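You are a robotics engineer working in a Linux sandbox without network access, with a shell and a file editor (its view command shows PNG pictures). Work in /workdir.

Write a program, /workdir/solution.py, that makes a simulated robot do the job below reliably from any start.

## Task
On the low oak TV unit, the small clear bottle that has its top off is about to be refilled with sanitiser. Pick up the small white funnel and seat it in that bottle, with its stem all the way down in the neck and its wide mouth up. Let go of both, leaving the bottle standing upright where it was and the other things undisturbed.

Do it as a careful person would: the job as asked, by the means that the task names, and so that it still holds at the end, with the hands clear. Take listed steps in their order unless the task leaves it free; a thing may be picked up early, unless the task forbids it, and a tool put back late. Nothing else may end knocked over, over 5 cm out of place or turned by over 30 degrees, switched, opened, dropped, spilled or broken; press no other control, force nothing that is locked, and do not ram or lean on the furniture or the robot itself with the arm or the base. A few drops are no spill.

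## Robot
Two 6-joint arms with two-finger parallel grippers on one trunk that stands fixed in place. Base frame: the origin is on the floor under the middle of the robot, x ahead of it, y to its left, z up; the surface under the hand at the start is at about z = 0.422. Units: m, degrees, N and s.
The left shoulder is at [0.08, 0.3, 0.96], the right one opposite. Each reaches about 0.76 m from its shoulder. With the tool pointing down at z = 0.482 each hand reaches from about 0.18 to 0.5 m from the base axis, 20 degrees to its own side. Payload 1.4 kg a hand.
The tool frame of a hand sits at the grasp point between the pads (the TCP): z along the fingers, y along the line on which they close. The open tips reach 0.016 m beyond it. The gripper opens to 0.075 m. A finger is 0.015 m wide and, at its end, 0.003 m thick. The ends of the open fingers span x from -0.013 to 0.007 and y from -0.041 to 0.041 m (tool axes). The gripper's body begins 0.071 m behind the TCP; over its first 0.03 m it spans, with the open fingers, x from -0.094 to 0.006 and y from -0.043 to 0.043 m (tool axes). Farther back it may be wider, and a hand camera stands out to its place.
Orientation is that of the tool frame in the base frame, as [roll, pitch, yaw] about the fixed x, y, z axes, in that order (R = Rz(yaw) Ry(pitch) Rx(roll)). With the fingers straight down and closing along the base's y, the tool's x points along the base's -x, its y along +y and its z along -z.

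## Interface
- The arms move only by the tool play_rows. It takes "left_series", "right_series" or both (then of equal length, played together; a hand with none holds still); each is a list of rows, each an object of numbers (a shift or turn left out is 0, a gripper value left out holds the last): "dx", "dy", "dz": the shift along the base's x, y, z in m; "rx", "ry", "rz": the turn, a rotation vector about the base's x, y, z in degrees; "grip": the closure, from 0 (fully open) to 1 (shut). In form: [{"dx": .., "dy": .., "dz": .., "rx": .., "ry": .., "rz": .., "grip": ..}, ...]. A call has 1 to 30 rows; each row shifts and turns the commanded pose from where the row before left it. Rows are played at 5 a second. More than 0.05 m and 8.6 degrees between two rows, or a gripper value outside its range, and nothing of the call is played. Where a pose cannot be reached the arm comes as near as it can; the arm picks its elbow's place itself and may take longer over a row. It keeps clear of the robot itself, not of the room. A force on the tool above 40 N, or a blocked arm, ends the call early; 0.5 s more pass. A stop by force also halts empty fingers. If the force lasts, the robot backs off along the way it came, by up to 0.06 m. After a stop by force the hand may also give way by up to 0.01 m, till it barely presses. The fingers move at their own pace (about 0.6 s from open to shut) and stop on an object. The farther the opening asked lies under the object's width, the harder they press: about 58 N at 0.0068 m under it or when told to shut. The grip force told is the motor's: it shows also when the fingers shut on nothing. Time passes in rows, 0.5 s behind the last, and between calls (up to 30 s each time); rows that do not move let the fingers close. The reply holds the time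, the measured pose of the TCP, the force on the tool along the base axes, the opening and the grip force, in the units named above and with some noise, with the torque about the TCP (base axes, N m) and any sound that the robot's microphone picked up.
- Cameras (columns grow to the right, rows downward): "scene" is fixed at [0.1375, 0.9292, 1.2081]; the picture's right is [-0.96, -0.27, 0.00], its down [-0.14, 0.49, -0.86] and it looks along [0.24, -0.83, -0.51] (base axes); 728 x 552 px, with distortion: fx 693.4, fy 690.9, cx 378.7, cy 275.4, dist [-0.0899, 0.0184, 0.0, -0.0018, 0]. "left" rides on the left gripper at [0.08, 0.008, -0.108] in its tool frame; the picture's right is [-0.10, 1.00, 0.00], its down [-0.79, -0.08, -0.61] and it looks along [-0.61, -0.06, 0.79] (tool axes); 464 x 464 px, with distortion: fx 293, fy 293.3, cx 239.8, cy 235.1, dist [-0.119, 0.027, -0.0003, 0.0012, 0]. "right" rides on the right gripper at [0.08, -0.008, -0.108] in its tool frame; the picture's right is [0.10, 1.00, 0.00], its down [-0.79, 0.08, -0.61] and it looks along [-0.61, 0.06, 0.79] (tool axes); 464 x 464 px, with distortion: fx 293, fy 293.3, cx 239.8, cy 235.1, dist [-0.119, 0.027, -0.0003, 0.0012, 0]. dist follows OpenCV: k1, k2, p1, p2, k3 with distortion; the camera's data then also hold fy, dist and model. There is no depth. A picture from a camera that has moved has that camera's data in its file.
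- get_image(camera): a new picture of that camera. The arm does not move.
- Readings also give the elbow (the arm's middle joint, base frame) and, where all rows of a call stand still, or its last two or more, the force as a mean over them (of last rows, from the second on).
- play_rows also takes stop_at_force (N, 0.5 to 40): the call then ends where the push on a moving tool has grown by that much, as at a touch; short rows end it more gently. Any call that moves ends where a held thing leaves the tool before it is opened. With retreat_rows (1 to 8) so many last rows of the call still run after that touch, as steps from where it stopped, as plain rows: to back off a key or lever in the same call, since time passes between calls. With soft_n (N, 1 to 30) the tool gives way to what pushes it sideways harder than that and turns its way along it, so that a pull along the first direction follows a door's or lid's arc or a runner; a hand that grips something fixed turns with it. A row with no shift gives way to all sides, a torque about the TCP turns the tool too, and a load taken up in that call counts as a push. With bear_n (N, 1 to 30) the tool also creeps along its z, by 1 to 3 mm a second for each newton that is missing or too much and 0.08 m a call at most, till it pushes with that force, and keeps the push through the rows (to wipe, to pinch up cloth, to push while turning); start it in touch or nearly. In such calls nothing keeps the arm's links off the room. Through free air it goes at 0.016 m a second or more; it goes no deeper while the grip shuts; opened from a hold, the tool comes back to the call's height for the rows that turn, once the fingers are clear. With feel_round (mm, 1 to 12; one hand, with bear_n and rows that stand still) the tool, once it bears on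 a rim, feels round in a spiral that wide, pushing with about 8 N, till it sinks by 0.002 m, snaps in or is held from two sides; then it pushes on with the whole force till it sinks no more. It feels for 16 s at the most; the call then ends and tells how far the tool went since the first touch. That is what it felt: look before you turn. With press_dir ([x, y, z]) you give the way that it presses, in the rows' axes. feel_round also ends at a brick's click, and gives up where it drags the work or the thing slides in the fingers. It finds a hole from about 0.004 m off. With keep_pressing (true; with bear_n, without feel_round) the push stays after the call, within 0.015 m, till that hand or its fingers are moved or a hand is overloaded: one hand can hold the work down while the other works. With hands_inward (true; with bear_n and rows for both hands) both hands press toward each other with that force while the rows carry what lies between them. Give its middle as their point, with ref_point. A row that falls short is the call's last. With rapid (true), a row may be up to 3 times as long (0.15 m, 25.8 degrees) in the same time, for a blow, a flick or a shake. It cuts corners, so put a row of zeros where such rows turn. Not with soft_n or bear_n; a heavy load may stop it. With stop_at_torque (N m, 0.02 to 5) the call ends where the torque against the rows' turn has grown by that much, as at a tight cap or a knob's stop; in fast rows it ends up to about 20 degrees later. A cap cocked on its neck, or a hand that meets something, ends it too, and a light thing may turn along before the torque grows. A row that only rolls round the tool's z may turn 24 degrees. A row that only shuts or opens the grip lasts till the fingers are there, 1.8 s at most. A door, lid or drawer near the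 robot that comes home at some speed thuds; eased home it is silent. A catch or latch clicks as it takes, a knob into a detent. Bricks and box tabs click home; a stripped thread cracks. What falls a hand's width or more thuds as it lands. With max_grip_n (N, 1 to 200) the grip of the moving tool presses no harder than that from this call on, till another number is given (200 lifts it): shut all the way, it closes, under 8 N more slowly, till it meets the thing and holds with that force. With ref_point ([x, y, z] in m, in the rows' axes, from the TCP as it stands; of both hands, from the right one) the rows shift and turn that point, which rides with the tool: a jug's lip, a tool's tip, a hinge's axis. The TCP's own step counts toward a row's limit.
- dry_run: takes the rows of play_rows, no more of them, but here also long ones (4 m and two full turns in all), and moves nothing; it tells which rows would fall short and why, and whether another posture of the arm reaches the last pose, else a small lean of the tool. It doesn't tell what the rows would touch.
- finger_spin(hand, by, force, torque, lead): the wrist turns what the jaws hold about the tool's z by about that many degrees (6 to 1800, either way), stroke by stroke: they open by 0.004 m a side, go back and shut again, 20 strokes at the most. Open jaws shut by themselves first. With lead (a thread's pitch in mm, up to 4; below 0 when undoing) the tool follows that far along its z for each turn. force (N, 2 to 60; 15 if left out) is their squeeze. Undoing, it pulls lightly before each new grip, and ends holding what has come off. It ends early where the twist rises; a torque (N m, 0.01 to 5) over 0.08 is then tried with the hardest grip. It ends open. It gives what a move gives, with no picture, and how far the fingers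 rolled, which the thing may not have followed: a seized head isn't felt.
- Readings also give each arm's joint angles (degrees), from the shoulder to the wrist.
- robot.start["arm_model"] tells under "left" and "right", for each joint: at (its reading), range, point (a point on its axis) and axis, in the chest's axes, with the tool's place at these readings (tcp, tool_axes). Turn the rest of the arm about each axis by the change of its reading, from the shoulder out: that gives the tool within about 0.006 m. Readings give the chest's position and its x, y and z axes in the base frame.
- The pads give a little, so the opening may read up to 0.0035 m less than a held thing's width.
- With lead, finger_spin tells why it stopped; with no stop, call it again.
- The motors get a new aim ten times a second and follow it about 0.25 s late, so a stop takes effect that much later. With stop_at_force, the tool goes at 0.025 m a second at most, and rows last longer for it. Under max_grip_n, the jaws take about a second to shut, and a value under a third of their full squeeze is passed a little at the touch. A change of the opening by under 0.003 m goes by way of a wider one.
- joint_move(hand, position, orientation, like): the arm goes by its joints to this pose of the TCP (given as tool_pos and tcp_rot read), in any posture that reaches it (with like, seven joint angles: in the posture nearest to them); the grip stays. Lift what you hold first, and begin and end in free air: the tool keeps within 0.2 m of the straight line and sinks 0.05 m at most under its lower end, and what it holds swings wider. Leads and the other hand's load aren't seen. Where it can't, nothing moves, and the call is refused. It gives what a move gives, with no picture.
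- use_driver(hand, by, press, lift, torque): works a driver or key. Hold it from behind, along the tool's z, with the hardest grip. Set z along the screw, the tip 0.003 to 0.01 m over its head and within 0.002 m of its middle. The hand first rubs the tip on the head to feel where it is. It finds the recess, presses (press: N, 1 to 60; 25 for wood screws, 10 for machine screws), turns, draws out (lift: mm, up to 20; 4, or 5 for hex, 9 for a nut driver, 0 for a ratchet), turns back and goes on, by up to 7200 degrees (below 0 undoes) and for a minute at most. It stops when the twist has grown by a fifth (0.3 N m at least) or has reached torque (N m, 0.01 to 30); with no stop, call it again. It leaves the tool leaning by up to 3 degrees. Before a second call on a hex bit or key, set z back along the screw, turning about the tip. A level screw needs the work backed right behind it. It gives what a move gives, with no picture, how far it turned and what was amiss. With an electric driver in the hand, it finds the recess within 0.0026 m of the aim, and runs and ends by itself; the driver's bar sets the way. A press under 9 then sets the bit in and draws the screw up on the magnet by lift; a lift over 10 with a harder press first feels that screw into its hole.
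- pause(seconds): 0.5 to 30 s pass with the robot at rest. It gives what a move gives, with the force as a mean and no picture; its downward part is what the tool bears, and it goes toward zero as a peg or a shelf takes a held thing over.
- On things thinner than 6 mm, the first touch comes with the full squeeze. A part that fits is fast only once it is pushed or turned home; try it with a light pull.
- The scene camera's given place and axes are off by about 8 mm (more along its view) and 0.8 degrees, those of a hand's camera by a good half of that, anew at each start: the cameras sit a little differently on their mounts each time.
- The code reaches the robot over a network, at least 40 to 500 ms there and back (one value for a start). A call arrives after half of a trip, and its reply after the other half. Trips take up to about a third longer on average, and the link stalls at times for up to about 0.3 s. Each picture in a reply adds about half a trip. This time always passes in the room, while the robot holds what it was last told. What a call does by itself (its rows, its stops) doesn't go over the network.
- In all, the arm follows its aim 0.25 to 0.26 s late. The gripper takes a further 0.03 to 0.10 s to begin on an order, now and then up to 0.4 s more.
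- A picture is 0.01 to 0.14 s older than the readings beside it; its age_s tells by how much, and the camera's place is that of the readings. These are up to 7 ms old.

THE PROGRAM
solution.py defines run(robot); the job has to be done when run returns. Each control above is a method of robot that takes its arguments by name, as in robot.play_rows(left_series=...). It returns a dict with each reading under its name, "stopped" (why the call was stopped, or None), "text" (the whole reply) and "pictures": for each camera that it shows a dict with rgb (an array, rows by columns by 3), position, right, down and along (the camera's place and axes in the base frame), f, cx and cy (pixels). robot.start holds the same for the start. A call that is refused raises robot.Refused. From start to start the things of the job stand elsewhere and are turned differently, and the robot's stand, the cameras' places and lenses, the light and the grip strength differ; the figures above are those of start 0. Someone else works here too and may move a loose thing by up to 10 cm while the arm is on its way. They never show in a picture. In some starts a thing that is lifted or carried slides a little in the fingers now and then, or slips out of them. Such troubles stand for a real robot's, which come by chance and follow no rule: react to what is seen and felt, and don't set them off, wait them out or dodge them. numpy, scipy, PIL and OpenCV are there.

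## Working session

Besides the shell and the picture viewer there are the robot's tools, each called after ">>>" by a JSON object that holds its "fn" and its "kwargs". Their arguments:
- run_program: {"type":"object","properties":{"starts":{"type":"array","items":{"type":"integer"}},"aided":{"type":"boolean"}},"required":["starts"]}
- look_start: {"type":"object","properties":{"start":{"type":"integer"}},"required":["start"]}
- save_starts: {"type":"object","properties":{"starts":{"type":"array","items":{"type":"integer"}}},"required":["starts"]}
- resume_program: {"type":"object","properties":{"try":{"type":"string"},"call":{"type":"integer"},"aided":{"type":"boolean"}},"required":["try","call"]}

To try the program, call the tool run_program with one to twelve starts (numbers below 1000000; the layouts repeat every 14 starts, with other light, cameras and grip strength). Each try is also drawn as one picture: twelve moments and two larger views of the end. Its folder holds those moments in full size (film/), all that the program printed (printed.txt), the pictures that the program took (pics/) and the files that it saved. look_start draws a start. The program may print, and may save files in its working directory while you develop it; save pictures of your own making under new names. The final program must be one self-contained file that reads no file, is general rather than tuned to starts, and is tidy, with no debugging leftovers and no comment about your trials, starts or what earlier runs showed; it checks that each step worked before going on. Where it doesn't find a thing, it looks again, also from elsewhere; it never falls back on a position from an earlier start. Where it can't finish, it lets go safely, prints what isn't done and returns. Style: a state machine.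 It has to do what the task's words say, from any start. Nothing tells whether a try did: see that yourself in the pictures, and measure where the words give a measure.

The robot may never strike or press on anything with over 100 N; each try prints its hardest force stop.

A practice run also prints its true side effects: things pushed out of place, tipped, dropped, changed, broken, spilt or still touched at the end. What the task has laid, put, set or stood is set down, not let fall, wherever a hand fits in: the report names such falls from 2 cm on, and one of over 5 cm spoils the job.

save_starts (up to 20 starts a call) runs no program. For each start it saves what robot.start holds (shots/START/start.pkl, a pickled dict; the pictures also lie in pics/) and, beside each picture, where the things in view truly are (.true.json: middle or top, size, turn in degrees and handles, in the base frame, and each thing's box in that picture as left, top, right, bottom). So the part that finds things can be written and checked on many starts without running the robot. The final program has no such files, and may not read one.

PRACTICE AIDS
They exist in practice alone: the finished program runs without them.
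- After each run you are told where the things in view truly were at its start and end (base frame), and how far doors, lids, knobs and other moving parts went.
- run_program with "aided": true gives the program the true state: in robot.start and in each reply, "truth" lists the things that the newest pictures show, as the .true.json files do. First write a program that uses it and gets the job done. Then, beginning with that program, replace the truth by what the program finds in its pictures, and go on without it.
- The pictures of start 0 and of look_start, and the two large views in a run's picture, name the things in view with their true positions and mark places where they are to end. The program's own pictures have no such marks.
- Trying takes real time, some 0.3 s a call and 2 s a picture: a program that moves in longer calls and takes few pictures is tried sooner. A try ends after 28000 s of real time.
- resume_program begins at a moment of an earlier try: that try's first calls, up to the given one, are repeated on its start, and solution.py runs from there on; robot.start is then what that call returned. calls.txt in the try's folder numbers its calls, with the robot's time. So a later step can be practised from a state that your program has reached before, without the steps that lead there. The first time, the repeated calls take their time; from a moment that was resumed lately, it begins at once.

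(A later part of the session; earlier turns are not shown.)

```bash
cd /workdir && cat src/g_job.py
```

```text
# ---------------------------------------------------------------- the job

# Where each hand looks over the table from, as (x, y, z, heading, tilt); it waits at the first.
LOOKOUTS = {
    "left": [(0.31, 0.33, 0.80, -35, 0), (0.42, 0.10, 0.78, -20, 5), (0.33, 0.02, 0.78, 0, -8)],
    "right": [(0.28, -0.30, 0.80, 40, 0), (0.36, -0.10, 0.78, 25, 0), (0.46, -0.02, 0.78, 20, 10)],
}
SURE, PLAIN = 0.55, 0.8  # shares of a fit's edges that the picture must show, and that leave no doubt
FULL_DEPTH = FUNNEL_HEIGHT - SEAT  # of a seated funnel's tip in the neck
HOVER, ENTRY = 0.007, 0.005  # how far over the neck the stem's tip begins its swing, and how far inside it ends it
AIM_OFF = (0.0005, 0.0005, -0.001, 0.002)  # tried in turn, in the direction of the swing
MOST_STATES = 90


def lookout(arm, number):
    *pos, heading, tilt = LOOKOUTS[arm.name][number]
    return np.array(pos), Rotation.from_euler("yz", [180 - tilt, heading], degrees=True).as_matrix()


def track(view, shape, expected, rivals=(), hidden_by=None):
    """A thing's pose, about where it is expected or else at a rival guess, and the share of edges that agree."""
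    steps = np.arange(-0.009, 0.0091, 0.001)
    shifts = lattice(steps, steps, [0.0]) @ frame_along(unit(expected.pos - view.pos)).T

    def fits_from(guess):
        scores = match(view, shape, guess, shifts, on_wood=False, hidden_by=hidden_by)
        return [fit(view, shape, Pose(guess.pos + shift, guess.axis), 0.008, 5.0, hidden_by, reaches)
                for shift in (0 * UP, shifts[scores.argmax()]) for reaches in (WIDE_SEARCH, NARROW_SEARCH)]

    fits = fits_from(expected)
    if max(agree for _, agree in fits) < PLAIN:
        fits += [(pose, agree - 0.06) for guess in rivals for pose, agree in fits_from(guess)]
    pose, agree = max(fits, key=lambda f: f[1])
    trace("track", view=view, shape=shape, pose=pose, agree=agree, expected=expected)
    return pose, agree


def track_funnel(view, expected, pivot=None):
    """The funnel's pose, if it is about where it is expected or has swung round the pivot; else None."""
    steps = np.radians([-42, -28, -14, 0, 14, 28, 42])
    swings = turn(lattice(steps, steps, [0.0]) @ frame_along(expected.axis).T)
    rivals = [] if pivot is None else [Pose(pivot + s @ (expected.pos - pivot), s @ expected.axis) for s in swings]
    pose, agree = track(view, FUNNEL, expected, rivals)
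    return pose if agree > SURE else None


def track_bottle(view, top, hidden_by):
    """The pose of the upright bottle with its top about there, or None. Its clear neck is easily misjudged."""
    rivals = [Pose(top + UP * rise, UP) for rise in (-0.012, -0.006, 0.006, 0.012)]
    pose, agree = track(view, BOTTLE, Pose(top, UP), rivals, hidden_by)
    return pose if agree > SURE else None


def search(view, shape, expected, span, hidden_by=None):
    """Fits of a thing on the table within the span of where it is expected, the best first."""
    area = (expected.pos[:2] - span, expected.pos[:2] + span)
    fits = []
    for yaw in [0] if abs(expected.axis[2]) > 0.9 else [-0.25, 0, 0.25]:
        for rise in (-0.012, 0, 0.012):
            stance = Pose(UP * (expected.pos[2] + rise), turn(UP * yaw) @ expected.axis)
            fits += [fit(view, shape, guess, hidden_by=hidden_by) for _, guess in scan(view, shape, [stance], area, 0.35)[:2]]
    fits.sort(key=lambda f: -f[1])
    trace("find_near", view=view, shape=shape, pose=fits and fits[0][0], agree=fits[0][1] if fits else 0, expected=expected)
    return fits


def find_funnel(view, expected):
    return next((pose for pose, agree in search(view, FUNNEL, expected, 0.05) if agree > SURE), None)


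def find_bottle(view, expected, hidden_by):
    for pose, _ in search(view, BOTTLE, Pose(expected.pos, UP), 0.045, hidden_by)[:3]:
        bottle = track_bottle(view, pose.pos, hidden_by)
        if bottle and (cap_pinkness(view, bottle) or 0) < PINK:
            return bottle
    return None


def level_by_bottles(arm, view):
    """Square a hand's axes and its view by the small bottles in the picture."""
    guesses = [pose for _, pose in scan(view, BOTTLE, [BOTTLE_STANDING])[:3]]
    fits = [fit(view, BOTTLE, guess, reaches=(3, 2, 1.5, 1.5)) for guess in guesses]
    axes = [pose.axis for pose, agree in fits if agree > 0.5 and degrees_between(pose.axis, UP) < 9]
    arm.level(view, unit(sum(axes, 0.5 * UP)))


def settled(funnel):
    """The funnel in the nearest of the ways in which it can rest on the table."""
    x, y, z = funnel.axis
    stance = STANDING if z > 0.8 else UPSIDE_DOWN if z < -0.5 else lying(np.arctan2(y, x))
    return Pose(funnel.pos * LEVEL + stance.pos, stance.axis)


def is_seated(funnel, bottle):
    offset = funnel.pos - bottle.pos
    beside = length(offset - funnel.axis * (offset @ funnel.axis))
    return offset @ bottle.axis < SEAT + 0.006 and beside < 0.008 and degrees_between(funnel.axis, bottle.axis) < 15


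class Job:
    """The state machine. Each state is a method that gives the next state."""

    def __init__(self, robot):
        self.robot = robot
        self.arms = [Arm(robot, "left"), Arm(robot, "right")]
        self.arm = self.arms[0]  # the one at work
        self.room = None
        self.leg = None
        self.funnel = None  # its pose as the working hand saw it before gripping it
        self.held = None  # its pose in the tool frame while it is gripped
        self.gripped_at = None  # the tool's pose when it gripped
        self.doubted = None  # where the funnel was mapped when the hand last found it elsewhere
        self.dead_ends = 0  # times in a row that no plan was found
        self.mouth = None  # where the bottle's mouth was before the stem touched it
        self.missed_entries = 0
        self.range_error = 0.0  # how much too far off the camera takes the neck to be, compared with the stem
        self.outcome = "Not done: the funnel is not seated in the bottle."

    def run(self):
        state = self.survey
        for count in range(MOST_STATES + 3):
            trace("state", name=state.__name__, job=self)
            try:
                state = state() if count < MOST_STATES else self.give_up()
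            except Stopped:
                trace("stopped", why=_tb.format_exc()[-200:])
                state = self.recover
            if state is None:
                break
        print(self.outcome)

    # ------------------------------------------------------------ moves

    def travel(self, arm, pos, rot):
        """Go up, across and down, as low as the things on the table allow."""
        if length(pos - arm.pos) < 0.05 and Rotation.from_matrix(rot @ arm.rot.T).magnitude() < 0.3 and arm.move(pos, rot):
            return
        options = []
        for height in (0.61, 0.66, 0.72, 0.78):
            start, end = (at_height(p, max(p[2], height)) for p in (arm.pos, pos))
            rise, can_rise = arm.line(start, arm.rot)
            sink, can_sink = arm.line(pos, rot, (end, rot))
            across = np.linspace(rise[-1], sink[0], 20)
            gap = self.room.clearance(*arm.balls(across, OPEN_GAP, self.held)).min() if self.room else height - 0.78
            options.append((can_rise and can_sink, min(gap, 0.035) - 0.04 * height, np.vstack([rise, across, sink])))
        arm.follow(max(options, key=lambda option: option[:2])[2], 0.08 if self.held else 0.12)

    def stand_off(self, pos, rot):
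        self.travel(self.arm, pos + STAND_OFF * way_out(rot), rot)

    def park(self, arm):
        self.travel(arm, *lookout(arm, 0))

    def bring(self, hold, target, offset):
        """Move straight till the hold is at the target plus the offset, unless that takes a large turn."""
        arm = self.arm
        fix = turn_onto(arm.rot @ hold.axis, target.axis)
        rot = turn(fix) @ arm.rot
        return length(fix) < np.radians(12) and arm.move(target.pos + offset - rot @ hold.pos, rot)

    def back_off(self):
        arm = self.arm
        arm.move(arm.pos + (0.035 * UP if self.held else -0.022 * arm.rot @ FINGER_LINE))
        arm.move(arm.pos + 0.06 * way_out(arm.rot))

    def let_go(self):
        self.held = None
        self.arm.set_fingers(self.leg.grip.opening if self.leg else OPEN_GAP)
        self.back_off()
        self.arm.set_fingers(OPEN_GAP)

    # ------------------------------------------------------------ sights

    def see_held(self, view):
        """Measure anew how the funnel sits in the fingers."""
        funnel = track_funnel(view, self.arm.from_tool(self.held), pivot=self.arm.pos)
        if funnel:
            self.held = self.arm.to_tool(funnel)
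        return funnel

    def see_neck(self):
        """Measure funnel and bottle in one picture; tells whether both were found."""
        view = self.arm.look()
        funnel = self.see_held(view)
        bottle = funnel and track_bottle(view, self.room.bottle.pos, funnel)
        self.room.bottle = bottle or self.room.bottle
        trace("neck", depth=round(self.depth() * 1000, 1), miss=self.stem() - self.neck())
        return bool(bottle)

    def note_funnel(self, view, funnel):
        """Keep the funnel's pose, and square the hand's axes by the way it rests on the table."""
        if on_table(funnel):
            funnel = self.arm.level(view, funnel.axis, settled(funnel).axis)(funnel)
        self.funnel, self.room.funnel = funnel, settled(funnel) if on_table(funnel) else funnel

    def sight(self):
        return unit(self.room.bottle.pos - self.arm.pos - self.arm.rot @ self.arm.camera_pos)

    def neck(self):
        """The middle of the bottle's mouth."""
        return self.room.bottle.pos - self.range_error * self.sight()

    def depth(self):
        """How far the held funnel's tip is below the top of the neck."""
        funnel = self.arm.from_tool(self.held)
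        return (self.neck() - funnel.pos + FUNNEL_HEIGHT * funnel.axis) @ self.room.bottle.axis

    def tilt(self):
        return degrees_between(self.arm.rot @ self.held.axis, self.room.bottle.axis)

    def stem_is_inside(self):
        return self.depth() > 0.0025 and length((self.stem() - self.neck()) * LEVEL) < 0.006

    def stem(self):
        """The point of the held funnel's stem that is nearest to the top of the neck."""
        funnel = self.arm.from_tool(self.held)
        return funnel.pos - funnel.axis * (FUNNEL_HEIGHT - max(self.depth(), 0))

    # ------------------------------------------------------------ states

    def survey(self):
        """Look over the table from both hands and the fixed camera."""
        arms = sorted(self.arms, key=lambda arm: arm is not self.arm)
        views = []
        for number in range(2 + min(self.dead_ends, 1)):
            for arm in arms:
                self.travel(arm, *lookout(arm, number))
                views.append(arm.look())
                level_by_bottles(arm, views[-1])
                if number:
                    self.park(arm)
        views.append(View(self.robot.get_image(camera="scene")["pictures"]["scene"]))
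        self.room = Room(views)
        trace("room", room=self.room, views=views)
        return self.choose

    def choose(self):
        """Plan the next leg: which hand, which grip, and where to."""
        room = self.room
        missing = [name for name, thing in (("funnel", room.funnel), ("open bottle", room.bottle), ("wall", room.wall))
                   if not thing]
        holding = (self.arm, self.leg.grip._replace(hold=self.held)) if self.held else ()
        leg = None if missing else plan(room, self.arms, *holding)
        trace("plan", leg=leg)
        if not leg:
            why = f"the {missing[0]} was not found" if missing else "no hand can take it there"
            self.outcome = f"Not done: the funnel is not seated in the bottle, as {why}."
            self.dead_ends += 1
            return self.give_up if self.dead_ends > 3 else self.put_back if self.held else self.survey
        self.leg, self.dead_ends = leg, 0
        if leg.arm is not self.arm:
            self.park(self.arm)
            self.arm = leg.arm
        return self.carry if self.held else self.approach

    def approach(self):
        """Bring the open hand near the funnel and find it from there."""
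        arm, room = self.arm, self.room
        mapped = room.funnel
        self.stand_off(*best_pose(room, arm, self.leg.grip, mapped))
        view = arm.look()
        funnel = find_funnel(view, mapped)
        if not funnel:
            return self.survey
        self.note_funnel(view, funnel)
        confirmed = self.doubted is not None and length(mapped.pos - self.doubted) < 0.015
        if length((room.funnel.pos - mapped.pos) * LEVEL) > 0.025 and not confirmed:
            self.doubted = mapped.pos
            return self.survey
        room.shift(room.funnel.pos - mapped.pos)
        return self.reach

    def reach(self):
        """Bring the fingers round the funnel, looking on the way."""
        arm, room = self.arm, self.room
        leg = plan(room, self.arms, arm)
        trace("plan", leg=leg)
        if not leg:
            return self.choose
        self.leg = leg
        pos, rot = best_pose(room, arm, leg.grip, room.funnel)
        self.stand_off(pos, rot)
        arm.set_fingers(leg.grip.opening)
        for offset in (STAND_OFF * way_out(rot), 0.05 * way_out(rot), -0.022 * rot @ FINGER_LINE, 0 * UP):
            moved = self.bring(leg.grip.hold, self.funnel, offset)
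            view = arm.look()
            funnel = moved and track_funnel(view, self.funnel)
            if not funnel:
                self.let_go()
                return self.survey
            self.note_funnel(view, funnel)
        return self.grip

    def grip(self):
        """Centre the fingers on the funnel, close them lightly, lift it and see that it comes along."""
        arm, hold = self.arm, self.leg.grip.hold
        for _ in range(3):
            miss = arm.to_tool(self.funnel).pos - hold.pos
            trace("grip", miss=miss)
            if np.all(np.abs(miss) < [0.0025, 0.001, 0.003]):
                break
            if abs(miss[2]) > 0.003:
                arm.move(arm.pos + arm.rot @ miss, speed=0.02)
            arm.trim(arm.from_tool(hold).pos, self.funnel.pos, arm.rot[:, :2])
            self.funnel = track_funnel(arm.look(), self.funnel) or self.funnel
        self.held, self.gripped_at = arm.to_tool(self.funnel), (arm.pos, arm.rot)
        arm.shut()
        trace("shut", gap=arm.gap)
        if not arm.holds_something():
            return self.recover
        arm.move(arm.pos + UP * 0.02)
        if not self.see_held(arm.look()) or length(self.held.pos - hold.pos) > 0.014:
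            arm.move(self.gripped_at[0])
            self.let_go()
            return self.survey
        return self.carry

    def carry(self):
        """Take the funnel to just before its target, and look at both from there."""
        arm, room = self.arm, self.room
        target = self.leg.target if on_table(self.leg.target) else seated_in(room.bottle)
        goal = best_pose(room, arm, self.leg.grip._replace(hold=self.held), target)
        if goal is None:
            return self.choose
        self.stand_off(*goal)
        view = arm.look()
        funnel = self.see_held(view)
        if not funnel:
            return self.put_back if arm.holds_something() else self.recover
        if on_table(target):
            level_by_bottles(arm, view)
            return self.set_down
        bottle = find_bottle(view, room.bottle, funnel)
        if not bottle:
            return self.put_back
        bottle = arm.level(view, bottle.axis)(bottle)
        elsewhere = length((bottle.pos - room.bottle.pos) * LEVEL) > 0.025
        room.bottle, self.range_error = bottle, 0.0
        return self.choose if elsewhere else self.align

    def align(self):
        """Hold the funnel upright, a finger's width over the neck."""
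        for depth in (-0.03, -0.014, -0.014, -0.014):
            if not (self.bring(self.held, seated_in(self.room.bottle), UP * (FULL_DEPTH - depth)) and self.see_neck()):
                return self.recover
            if depth > -0.02 and self.tilt() < 3:
                break
        return self.centre

    def centre(self):
        """Put the tip of the stem on the arc along which the shoulder will swing it into the neck."""
        arm = self.arm
        for attempt in range(7):
            way = unit(arm.swing(self.stem()))
            across = frame_along(way)[:, :2]
            aim = self.neck() - unit(way * LEVEL) * AIM_OFF[self.missed_entries % len(AIM_OFF)]
            miss = length((aim - self.stem()) @ across)
            trace("centre", miss=(aim - self.stem()) @ across)
            if miss > 0.003 or not 0.0025 < -self.depth() < HOVER + 0.005:
                arm.move(arm.pos + aim + way * HOVER / way[2] - self.stem(), speed=0.02)
            elif miss < 0.0006 + 0.0001 * attempt:
                return self.enter
            if self.depth() < -0.0025:
                arm.trim(self.stem(), aim, across, 0.0004)
            if not self.see_neck() or self.tilt() > 7:
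                break
        return self.withdraw

    def enter(self):
        """Swing the tip into the neck. If it lands on the rim instead, that tells the neck's true distance."""
        self.mouth = self.neck()
        self.arm.swing_down(self.stem(), ENTRY - self.depth())
        if not self.see_neck():
            return self.withdraw
        if self.stem_is_inside():
            return self.insert
        if self.depth() < 0.0025:
            rim_says = self.range_error + self.depth() / (self.sight() @ self.room.bottle.axis)
            self.range_error = np.clip(rim_says, -0.006, 0.006)
            trace("range", error=round(self.range_error * 1000, 1))
        return self.withdraw

    def insert(self):
        """Lower the stem down the neck, seeing at each step that it is inside, and let go at the bottom."""
        arm, last = self.arm, FULL_DEPTH - 0.0015
        for depth in (0.013, last, last, last):
            moved = arm.move(arm.pos + (self.mouth - self.stem()) * LEVEL - UP * (depth - self.depth()), speed=0.015)
            if not (moved and self.see_neck() and self.stem_is_inside()):
                break
            if self.depth() > last - 0.002 and length((self.neck() - self.mouth) * LEVEL) < 0.004:
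                self.let_go()
                return self.check
            arm.trim(self.stem(), self.mouth, np.eye(3)[:, :2], 0.0018)
        return self.withdraw

    def withdraw(self):
        """Lift the stem clear of the neck, to aim again."""
        self.missed_entries += 1
        self.arm.move(self.arm.pos + UP * max(0.011 + self.depth(), 0.003))
        self.room.bottle = Pose(self.room.bottle.pos - (self.room.bottle.axis - UP) * BOTTLE_HEIGHT, UP)
        if self.missed_entries % 5 == 0 or not self.see_neck():
            return self.recover
        return self.centre if self.tilt() < 4 else self.align

    def set_down(self):
        """Put the funnel on the table, for a new grip or for the other hand."""
        reading_error = (self.funnel.pos - self.room.funnel.pos)[2]
        for height in (0.03, 0.008):
            offset = UP * (reading_error + height)
            if not (self.bring(self.held, self.leg.target, offset) and self.see_held(self.arm.look())):
                return self.put_back if self.arm.holds_something() else self.recover
        self.bring(self.held, self.leg.target, UP * (reading_error - 0.001))
        self.let_go()
        return self.survey

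    def put_back(self):
        """Put the funnel down where it was picked up, to look again with empty hands."""
        pos, rot = self.gripped_at
        self.stand_off(pos, rot)
        for offset in (0.02 * UP, 0 * UP):
            self.arm.move(pos + offset, rot)
        self.let_go()
        return self.survey

    def check(self):
        """See, from up to three places, that the funnel sits deep and upright in the standing bottle."""
        arm, room = self.arm, self.room
        room.funnel = None
        for _ in range(3):
            view = arm.look()
            bottle = find_bottle(view, room.bottle, seated_in(room.bottle))
            funnel = bottle and track_funnel(view, seated_in(bottle), pivot=bottle.pos)
            trace("check", funnel=funnel, bottle=bottle)
            if funnel and is_seated(funnel, bottle) and degrees_between(bottle.axis, UP) < 8:
                return self.finish
            room.funnel = funnel or room.funnel
            arm.move(arm.pos - 0.01 * way_out(arm.rot))
        return self.choose if room.funnel else self.survey

    def recover(self):
        """Get clear after a stop or a failed step, and go on with or without the funnel."""
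        if self.held and self.arm.holds_something():
            self.back_off()
            return self.choose
        at_neck = self.held and length(self.stem() - self.room.bottle.pos) < 0.03
        self.let_go()
        return self.check if at_neck else self.survey

    def finish(self):
        self.outcome = "Done: the funnel is seated in the bottle."
        self.park(self.arm)

    def give_up(self):
        if self.held:
            self.put_back()
        self.park(self.arm)


def run(robot):
    Job(robot).run()
```

```bash
cd /workdir && cat src/e_room.py src/f_plan.py; cat dev/hook.py; cat dev/build.py; cat dev/ed.py; cat dev/sum.sh
```

```text
# ---------------------------------------------------------------- the room

Sighting = namedtuple("Sighting", "kind score pose first_pos pink")
Post = namedtuple("Post", "top radius")  # an upright cylinder that is to be kept clear of

STANCES = [STANDING, UPSIDE_DOWN] + [lying(angle) for angle in np.arange(24) * np.pi / 12]
PINK = 0.033  # a bottle whose top is pinker than this has its cap on


def sightings(view):
    found = {"funnel": scan(view, FUNNEL, STANCES), "bottle": scan(view, BOTTLE, [BOTTLE_STANDING]),
             "pump": scan_pump(view)}
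    return [Sighting(kind, score, pose, pose.pos, cap_pinkness(view, pose))
            for kind in found for score, pose in found[kind][:5]]


def turned_with(view, pos, turns):
    """Where a place that the view shows lies at its height, if the camera is truly turned so."""
    rays = (pos - view.pos) @ np.swapaxes(turns, -1, -2)
    return view.pos + rays * (pos - view.pos)[..., 2:] / rays[..., 2:]


def alike(a, b):
    return a.kind == b.kind and a.pose.axis @ b.pose.axis > 0.85


def register(views):
    """Turn each view till what it shows falls on what the others show, since no camera is quite true."""
    vectors = lattice(*[np.radians(np.arange(-7, 7.1, 0.7))] * 3)
    turns = turn(vectors)
    seen = [sightings(view) for view in views]
    fixes = [np.eye(3)] * len(views)
    for spread in (0.04, 0.025, 0.016, 0.016):
        for i, view in enumerate(views):
            scores = -60 * dot(vectors, vectors) * length(view.pos - np.r_[np.mean(TABLE_AREA, axis=0), TABLE_Z]) ** 2
            for s in seen[i]:
                places = turned_with(view, s.first_pos, turns)
                for others in seen[:i] + seen[i + 1:]:
                    votes = [(o.score - 0.5) * np.exp(-(length(places - o.pose.pos) / spread) ** 2)
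                             for o in others if alike(s, o)]
                    scores += (s.score - 0.5) * np.max(votes + [0 * scores], axis=0)
            fixes[i] = turns[scores.argmax()]
            seen[i] = [s._replace(pose=Pose(turned_with(view, s.first_pos, fixes[i]), s.pose.axis)) for s in seen[i]]
    for view, fix in zip(views, fixes):
        view.axes = fix @ view.axes
    return sum(seen, [])


class Room:
    """What stands on the table, put together from several pictures."""

    def __init__(self, views):
        groups = self._group(register(views))
        drift = np.median([s.pose.pos - s.first_pos for group in groups for s in group] or [0 * UP], axis=0)
        for view in views:
            view.pos = view.pos - drift
        self.wall = find_wall(views)
        self.funnel, self.bottle, self.posts = None, None, []
        taken = []
        for group in groups:
            kind, axis = group[0].kind, unit(np.sum([s.pose.axis for s in group], axis=0))
            pos = np.mean([s.pose.pos for s in group], axis=0) - drift
            if any(length((pos - other) * LEVEL) < 0.028 for other in taken):
                continue
            taken.append(pos)
            if kind == "pump":
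                self.posts += [Post(at_height(pos, TABLE_Z + 0.2), 0.045), Post(at_height(pos, TABLE_Z + 0.25), 0.035)]
            elif kind == "funnel":
                self.funnel = self.funnel or Pose(at_height(pos, group[0].pose.pos[2]), axis)
            elif not self.bottle and np.median([s.pink for s in group if s.pink is not None] or [1]) < PINK:
                self.bottle = Pose(pos, UP)
            else:
                self.posts.append(Post(pos + UP * 0.033, 0.018))

    @staticmethod
    def _group(seen):
        """Sightings of one thing from different sides, the surest things first."""
        groups = []
        for s in sorted(seen, key=lambda s: -s.score):
            for group in groups:
                if alike(s, group[0]) and length(s.pose.pos - group[0].pose.pos) < 0.022:
                    group.append(s)
                    break
            else:
                groups.append([s])
        sure = [group for group in groups if len(group) > 1 and group[0].score > 0.62]
        return sorted(sure, key=lambda group: -sum(s.score - 0.5 for s in group))

    def shift(self, by):
        by = by * LEVEL
        self.posts = [Post(top + by, radius) for top, radius in self.posts]
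        self.bottle = self.bottle and Pose(self.bottle.pos + by, self.bottle.axis)
        self.wall = self.wall and (self.wall[0], self.wall[1] + self.wall[0] @ by)

    def clearance(self, centres, radii, spare_bottle=True):
        """The least gap between each set of balls and the wall, the trunk and the things."""
        x, z = centres[..., 0], centres[..., 2]
        gaps = [np.maximum(x - 0.14, np.abs(z - 0.86) - 0.07), length(centres * LEVEL) - 0.11]
        if self.wall:
            gaps.append(self.wall[1] - centres @ self.wall[0])
        for top, radius in self.posts + ([Post(self.bottle.pos, 0.016)] if spare_bottle and self.bottle else []):
            beside, above = length((centres - top) * LEVEL) - radius, z - top[2]
            gaps.append(np.hypot(np.maximum(beside, 0), np.maximum(above, 0)))
        return (np.min(gaps, axis=0) - radii).min(axis=-1)


# ---------------------------------------------------------------- grips and plans

SPINS = np.radians(np.arange(0, 360, 4.0))
STAND_OFF = 0.085  # from a place of work to where the hand first looks at it
FINGER_LINE = unit(np.array([0.3, 0.0, 0.95]))  # the way the fingers point, in the tool frame
WALL_SLOPE = np.radians(32)  # of the funnel's wall near the rim, from its axis
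STOP_COST = 10  # what putting the funnel down on the way weighs against awkward poses

# A way to hold the funnel: its pose in the tool frame, the fingers' opening round it, and what speaks against it.
Grip = namedtuple("Grip", "hold opening cost seats")
Leg = namedtuple("Leg", "arm grip target")  # an arm grips the funnel so and takes it there


def across_rim(slant, depth, cost):
    """Both fingers outside the rim, so far beyond it and leaning so far from the funnel's axis."""
    middle = np.array([0.001, 0.0, 0.016]) - depth * FINGER_LINE
    return Grip(Pose(middle, np.array([-np.sin(slant), 0.0, -np.cos(slant)])), 0.061, cost, True)


def on_wall(slant, side):
    """One finger in the mouth and one outside, leaning so far along the wall."""
    down_wall, outward = np.array([np.sin(slant), 0.0, np.cos(slant)]), np.array([0.0, side, 0.0])
    sine, cosine = np.sin(WALL_SLOPE), np.cos(WALL_SLOPE)
    middle = np.array([0.001, 0.0, 0.016]) - 0.011 * FINGER_LINE - FUNNEL_RADIUS * (cosine * outward - sine * down_wall)
    return Grip(Pose(middle, -cosine * down_wall - sine * outward), 0.022, 3 + (slant - 0.3) ** 2 * 4, True)


def on_stem(slant):
    """Both fingertips on the stem."""
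    axis = np.array([-np.sin(slant), 0.0, -np.cos(slant)])
    return Grip(Pose(np.array([0.001, 0.0, 0.016]) - 0.0045 * FINGER_LINE + 0.035 * axis, axis), 0.019, 4, False)


GRIPS = ([across_rim(slant, 0.014, 0) for slant in np.radians(np.arange(10, 62, 4))]
         + [across_rim(slant, 0.008, 1.5) for slant in np.radians(np.arange(-30, 135, 6))]
         + [on_wall(slant, side) for slant in np.radians(np.arange(-12, 50, 10)) for side in (1, -1)]
         + [on_stem(slant) for slant in np.radians(np.arange(100, 285, 12))])


def seated_in(bottle):
    return Pose(bottle.pos + bottle.axis * SEAT, bottle.axis)


def on_table(funnel):
    return funnel.pos[2] < TABLE_Z + BOTTLE_HEIGHT - 0.015


def way_out(rot):
    """The direction in which the hand leaves a place: between straight up and straight back."""
    return unit(UP - rot[..., 2])


def tool_poses(room, arm, grips, target, spins=SPINS):
    """For each grip, the tool's poses round the axis of a funnel at the target, and how awkward each is."""
    frames = np.array([frame_along(grip.hold.axis).T for grip in grips])
    rots = frame_along(target.axis) @ turn(spins[:, None] * UP) @ frames[:, None]
    pos = target.pos - np.einsum("gsij,gj->gsi", rots, [grip.hold.pos for grip in grips])
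    openings = np.array([[grip.opening] for grip in grips])
    upward = rots[..., 2, :]
    fingers = (upward * [1, 0, 1]) @ FINGER_FRAME.T - np.abs(upward[..., 1:2]) * (FINGER_FRAME[:, 1] + openings[..., None] / 2)
    body = upward @ HAND_BALLS[:, :3].T - HAND_BALLS[:, 3] - 0.008
    over_table = pos[..., 2] + np.minimum(fingers.min(axis=-1), body.min(axis=-1)) - TABLE_Z
    camera_rise = np.degrees(np.arcsin(unit(pos + rots @ arm.camera_pos - target.pos)[..., 2]))
    able = (over_table > 0) & (upward[..., 2] < -0.3)
    if not on_table(target):
        able &= (camera_rise > -5) & (camera_rise < 55) & np.array([[grip.seats] for grip in grips])
    joints, spare = arm.solve(pos[able], rots[able])
    back_joints, back_spare = arm.solve(pos[able] + STAND_OFF * way_out(rots[able]), rots[able])
    reached = arm.can_take(joints, spare, True) & arm.can_take(back_joints, back_spare, True)
    able[able] = reached
    costs = np.full(able.shape, np.inf)
    if able.any():
        joints, spare, rise = joints[reached], spare[reached], camera_rise[able]
        gap = np.minimum(room.clearance(*arm.balls(joints, openings[np.nonzero(able)[0], 0]), on_table(target)),
                         room.clearance(*arm.balls(back_joints[reached], OPEN_GAP)) + 0.005)
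        wants = [(0.035 - spare) / 0.015, (0.05 - gap) / 0.016, (0.012 - over_table[able]) / 0.005,
                 (joints[:, 1] - arm.limits[1, 1]) / 0.08 + 2.5, np.abs(joints[:, 4]) / 0.8, np.abs(joints[:, 5]) / 2, (15 - rise) / 15,
                 (rise - 30) / 20 * (not on_table(target))]
        costs[able] = np.where(gap > 0.008, np.sum(np.maximum(wants, 0) ** 2, axis=0), np.inf)
    return pos, rots, costs


def best_pose(room, arm, grip, target):
    """The least awkward tool pose for the target, or None."""
    pos, rots, costs = (values[0] for values in tool_poses(room, arm, [grip], target))
    return (pos[costs.argmin()], rots[costs.argmin()]) if np.isfinite(costs.min()) else None


def resting_places(room):
    """Ways to put the funnel down on the table, clear of the things and of the front edge."""
    away, wall = room.wall
    along = np.cross(UP, away)
    things = np.array([post.top for post in room.posts] + [room.bottle.pos]) * LEVEL
    spots = lattice(wall - TABLE_DEPTH + np.array([0.07, 0.105, 0.14]),
                    np.arange((things @ along).min() + 0.04, (things @ along).max() + 0.02, 0.035)) @ [away, along]
    spots = spots[length(spots[:, None] - things).min(axis=1) > 0.07]
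    stances = [STANDING] + [lying(angle) for angle in np.arange(12) * np.pi / 6]
    return [Pose(spot + stance.pos + 0.02 * stance.axis * LEVEL, stance.axis) for spot in spots for stance in stances]


def tipped(place):
    """The funnel on its rim, turned up just so far that it will roll over into the lying pose."""
    dip = np.radians(18)
    return Pose(at_height(place.pos, TABLE_Z + FUNNEL_RADIUS * np.cos(dip)),
                unit(place.axis * LEVEL) * np.cos(dip) - UP * np.sin(dip))


def plan(room, arms, first_arm=None, holding=None):
    """The first leg of the easiest way to the bottle, with stops on the table where no grip serves both ends."""
    options = [(arm, grip) for arm in arms for grip in GRIPS]
    dislike = np.array([grip.cost for _, grip in options])

    def costs(target):
        return np.concatenate([tool_poses(room, arm, GRIPS, target, SPINS[::2])[2].min(axis=1) for arm in arms])

    if holding:
        firsts, at_start = [(first_arm, holding)], np.zeros(1)
    else:
        firsts = options
        at_start = dislike + costs(room.funnel) + [0 if first_arm in (arm, None) else np.inf for arm, _ in options]
    if at_start.min() == np.inf:
        return None

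    def first_leg(target, at_target):
        return at_start + (tool_poses(room, first_arm, [holding], target)[2].min() if holding else at_target)

    targets = [seated_in(room.bottle)]
    table = [costs(targets[0])]
    if first_leg(targets[0], table[0]).min() > STOP_COST + at_start.min() + table[0].min() + 2:
        targets += resting_places(room)
        table += [costs(target) for target in targets[1:]]
    table = np.array(table)
    legs = (dislike + table[:, None] + table).min(axis=-1) + STOP_COST
    rest = np.r_[0, np.full(len(targets) - 1, np.inf)]
    for _ in range(3):
        rest = np.minimum(rest, (legs + rest).min(axis=1))
    ends = list(zip(targets, table, rest))
    if not holding.seats if holding else room.funnel.axis[2] < 0:
        ends += [(tipped(place), costs(tipped(place)), cost) for place, _, cost in ends if place.axis[2] < 0.8]
    total = np.array([first_leg(target, at_target) + cost for target, at_target, cost in ends])
    end, option = np.unravel_index(total.argmin(), total.shape)
    trace("cost", total=round(total.min(), 1), rest=round(ends[end][2], 1))
    return Leg(*firsts[option], ends[end][0]) if np.isfinite(total.min()) else None
import pickle as _pk, time as _tm, traceback as _tb
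_LOG = []; _TR = open("trace.txt", "w") if __name__ != "core" else None
_LAST = {}; _COUNT = {}; _MAX_SURVEYS = 7
def _f(v, k=1000): return "[" + " ".join("%.1f" % (x * k) for x in v) + "]"
def _p(p):
    if not p: return "None"
    if p.axis[2] > .9: return _f(p.pos) + _f(np.degrees(p.axis[:2]), 1)
    return _f(p.pos) + "<yaw %.0f tilt %.0f>" % (np.degrees(np.arctan2(p.axis[1], p.axis[0])), np.degrees(np.arccos(p.axis[2])))
def _say(*a):
    print(*a, file=_TR, flush=True)
def _truth():
    out = ""
    for t in _LAST.get("truth", []):
        if t["name"] == "small funnel": out += " TF%s t%s" % ([round(c * 1000) for c in t["centre"]], t["tilt"])
        if t["name"] == "small white-topped spray bottle": out += " TB%s t%s" % ([round(c * 1000) for c in t["centre"][:2]], t["tilt"])
    return out
def trace(tag, **k):
    n = len(_LOG)
    if tag == "state":
        a = k["job"].arm
        _COUNT[k["name"]] = _COUNT.get(k["name"], 0) + 1
        if _COUNT.get("survey", 0) > _MAX_SURVEYS or _COUNT.get("align", 0) > 9: raise RuntimeError("dev abort")
        _say("== %s call %d t=%.0f %s %s gap %.1f held %s" % (k["name"], n, _LAST.get("clock", 0), a.name, _f(a.pos), a.gap * 1000, _p(k["job"].held)))
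    elif tag in ("find_near", "track"):
        _say("  #%d %s %s %.2f %s d%s" % (n, tag, "F" if k["shape"] is FUNNEL else "B", k["agree"], _p(k["pose"]), _f(k["pose"].pos - k["expected"].pos) if k["pose"] else ""), _truth())
        _FITS.append((n, tag, "F" if k["shape"] is FUNNEL else "B", k["view"].pos, k["view"].axes, k["pose"] and tuple(k["pose"]), k["agree"], tuple(k["expected"]), np.packbits(k["view"].free > .5)))
    elif tag == "room":
        r = k["room"]
        _FITS.append((n, "room", "R", [(v.pos, v.axes, np.packbits(v.free > .5)) for v in k["views"]], None, None, 0, None))
        _say("  room F", _p(r.funnel), "B", _p(r.bottle), [_f(p.top) for p in r.posts], r.wall and (round(np.degrees(np.arctan2(r.wall[0][1], r.wall[0][0]))), round(r.wall[1], 3)), _truth())
    elif tag == "plan":
        l = k["leg"]
        _say("  plan", l and (l.arm.name, "A" if l.grip.opening > .03 else "B" if l.grip.seats else "C", _f(l.grip.hold.pos), _f(l.grip.hold.axis, 100), round(np.degrees(np.arctan2(-l.grip.hold.axis[0], -l.grip.hold.axis[2]))), _p(l.target)))
    else:
        _say("  " + tag, *["%s %s" % (a, _p(b) if isinstance(b, Pose) else _f(b) if isinstance(b, np.ndarray) else b) for a, b in k.items()])
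_FITS = []
class _Spy:
    def __init__(self, robot): self._r = robot; self.start = robot.start; self.Refused = robot.Refused
    def __getattr__(self, name):
        def call(**k):
            r = getattr(self._r, name)(**k)
            _LAST.update({a: r[a] for a in ("truth", "clock") if a in r})
            _LOG.append((name, k, _slim(r)))
            return r
        return call
def _slim(r):
    r = dict(r)
    r["pictures"] = {c: {a: b for a, b in p.items() if a != "rgb"} for c, p in (r.get("pictures") or {}).items()}
    return r
_run = run
def run(robot):
    t0 = _tm.process_time()
    try:
        _run(_Spy(robot))
    except Exception:
        _say(_tb.format_exc()); print(_tb.format_exc()[-60:])
    finally:
        _say("cpu %.0f" % (_tm.process_time() - t0))
        _pk.dump(dict(start=_slim(robot.start), log=_LOG, fits=_FITS), open("log.pkl", "wb"))
import glob,sys
src=''.join(open(f).read() for f in sorted(glob.glob('/workdir/src/*.py')))
open('/workdir/dev/core.py','w').write(src)
if len(sys.argv)>1:
    open('/workdir/solution.py','w').write(src+''.join('\n\n'+open(f).read() for f in sys.argv[1:] if f!='final'))
def edit(p,*pairs):
    p='/workdir/src/'+p; s=open(p).read()
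    for a,b in pairs:
        if isinstance(a,tuple):
            i=s.index(a[0]); j=s.index(a[1],i); s=s[:i]+b+s[j:]
        else:
            assert s.count(a)==1,(s.count(a),a); s=s.replace(a,b)
    open(p,'w').write(s)
#!/bin/bash
# one line of states per try
bash /workdir/dev/keep.sh
for d in /workdir/runs/$1_start*; do echo -n "$(basename $d): "; grep -E "^==|^  plan|Error|stopped|cpu" $d/trace.txt | sed -E "s/^== ([a-z_]+) call ([0-9]+).*/\1/; s/^  plan \('(.)[a-z]*', '(.)', '[^']*', '[^']*', (-?[0-9]+), '\[[^ ]* [^ ]* (...).*/(\1\2\3>\4)/; s/^  plan None/(none)/" | tr '\n' ' '; grep "^==" $d/trace.txt | tail -1 | grep -o "t=[0-9]*"; done
```

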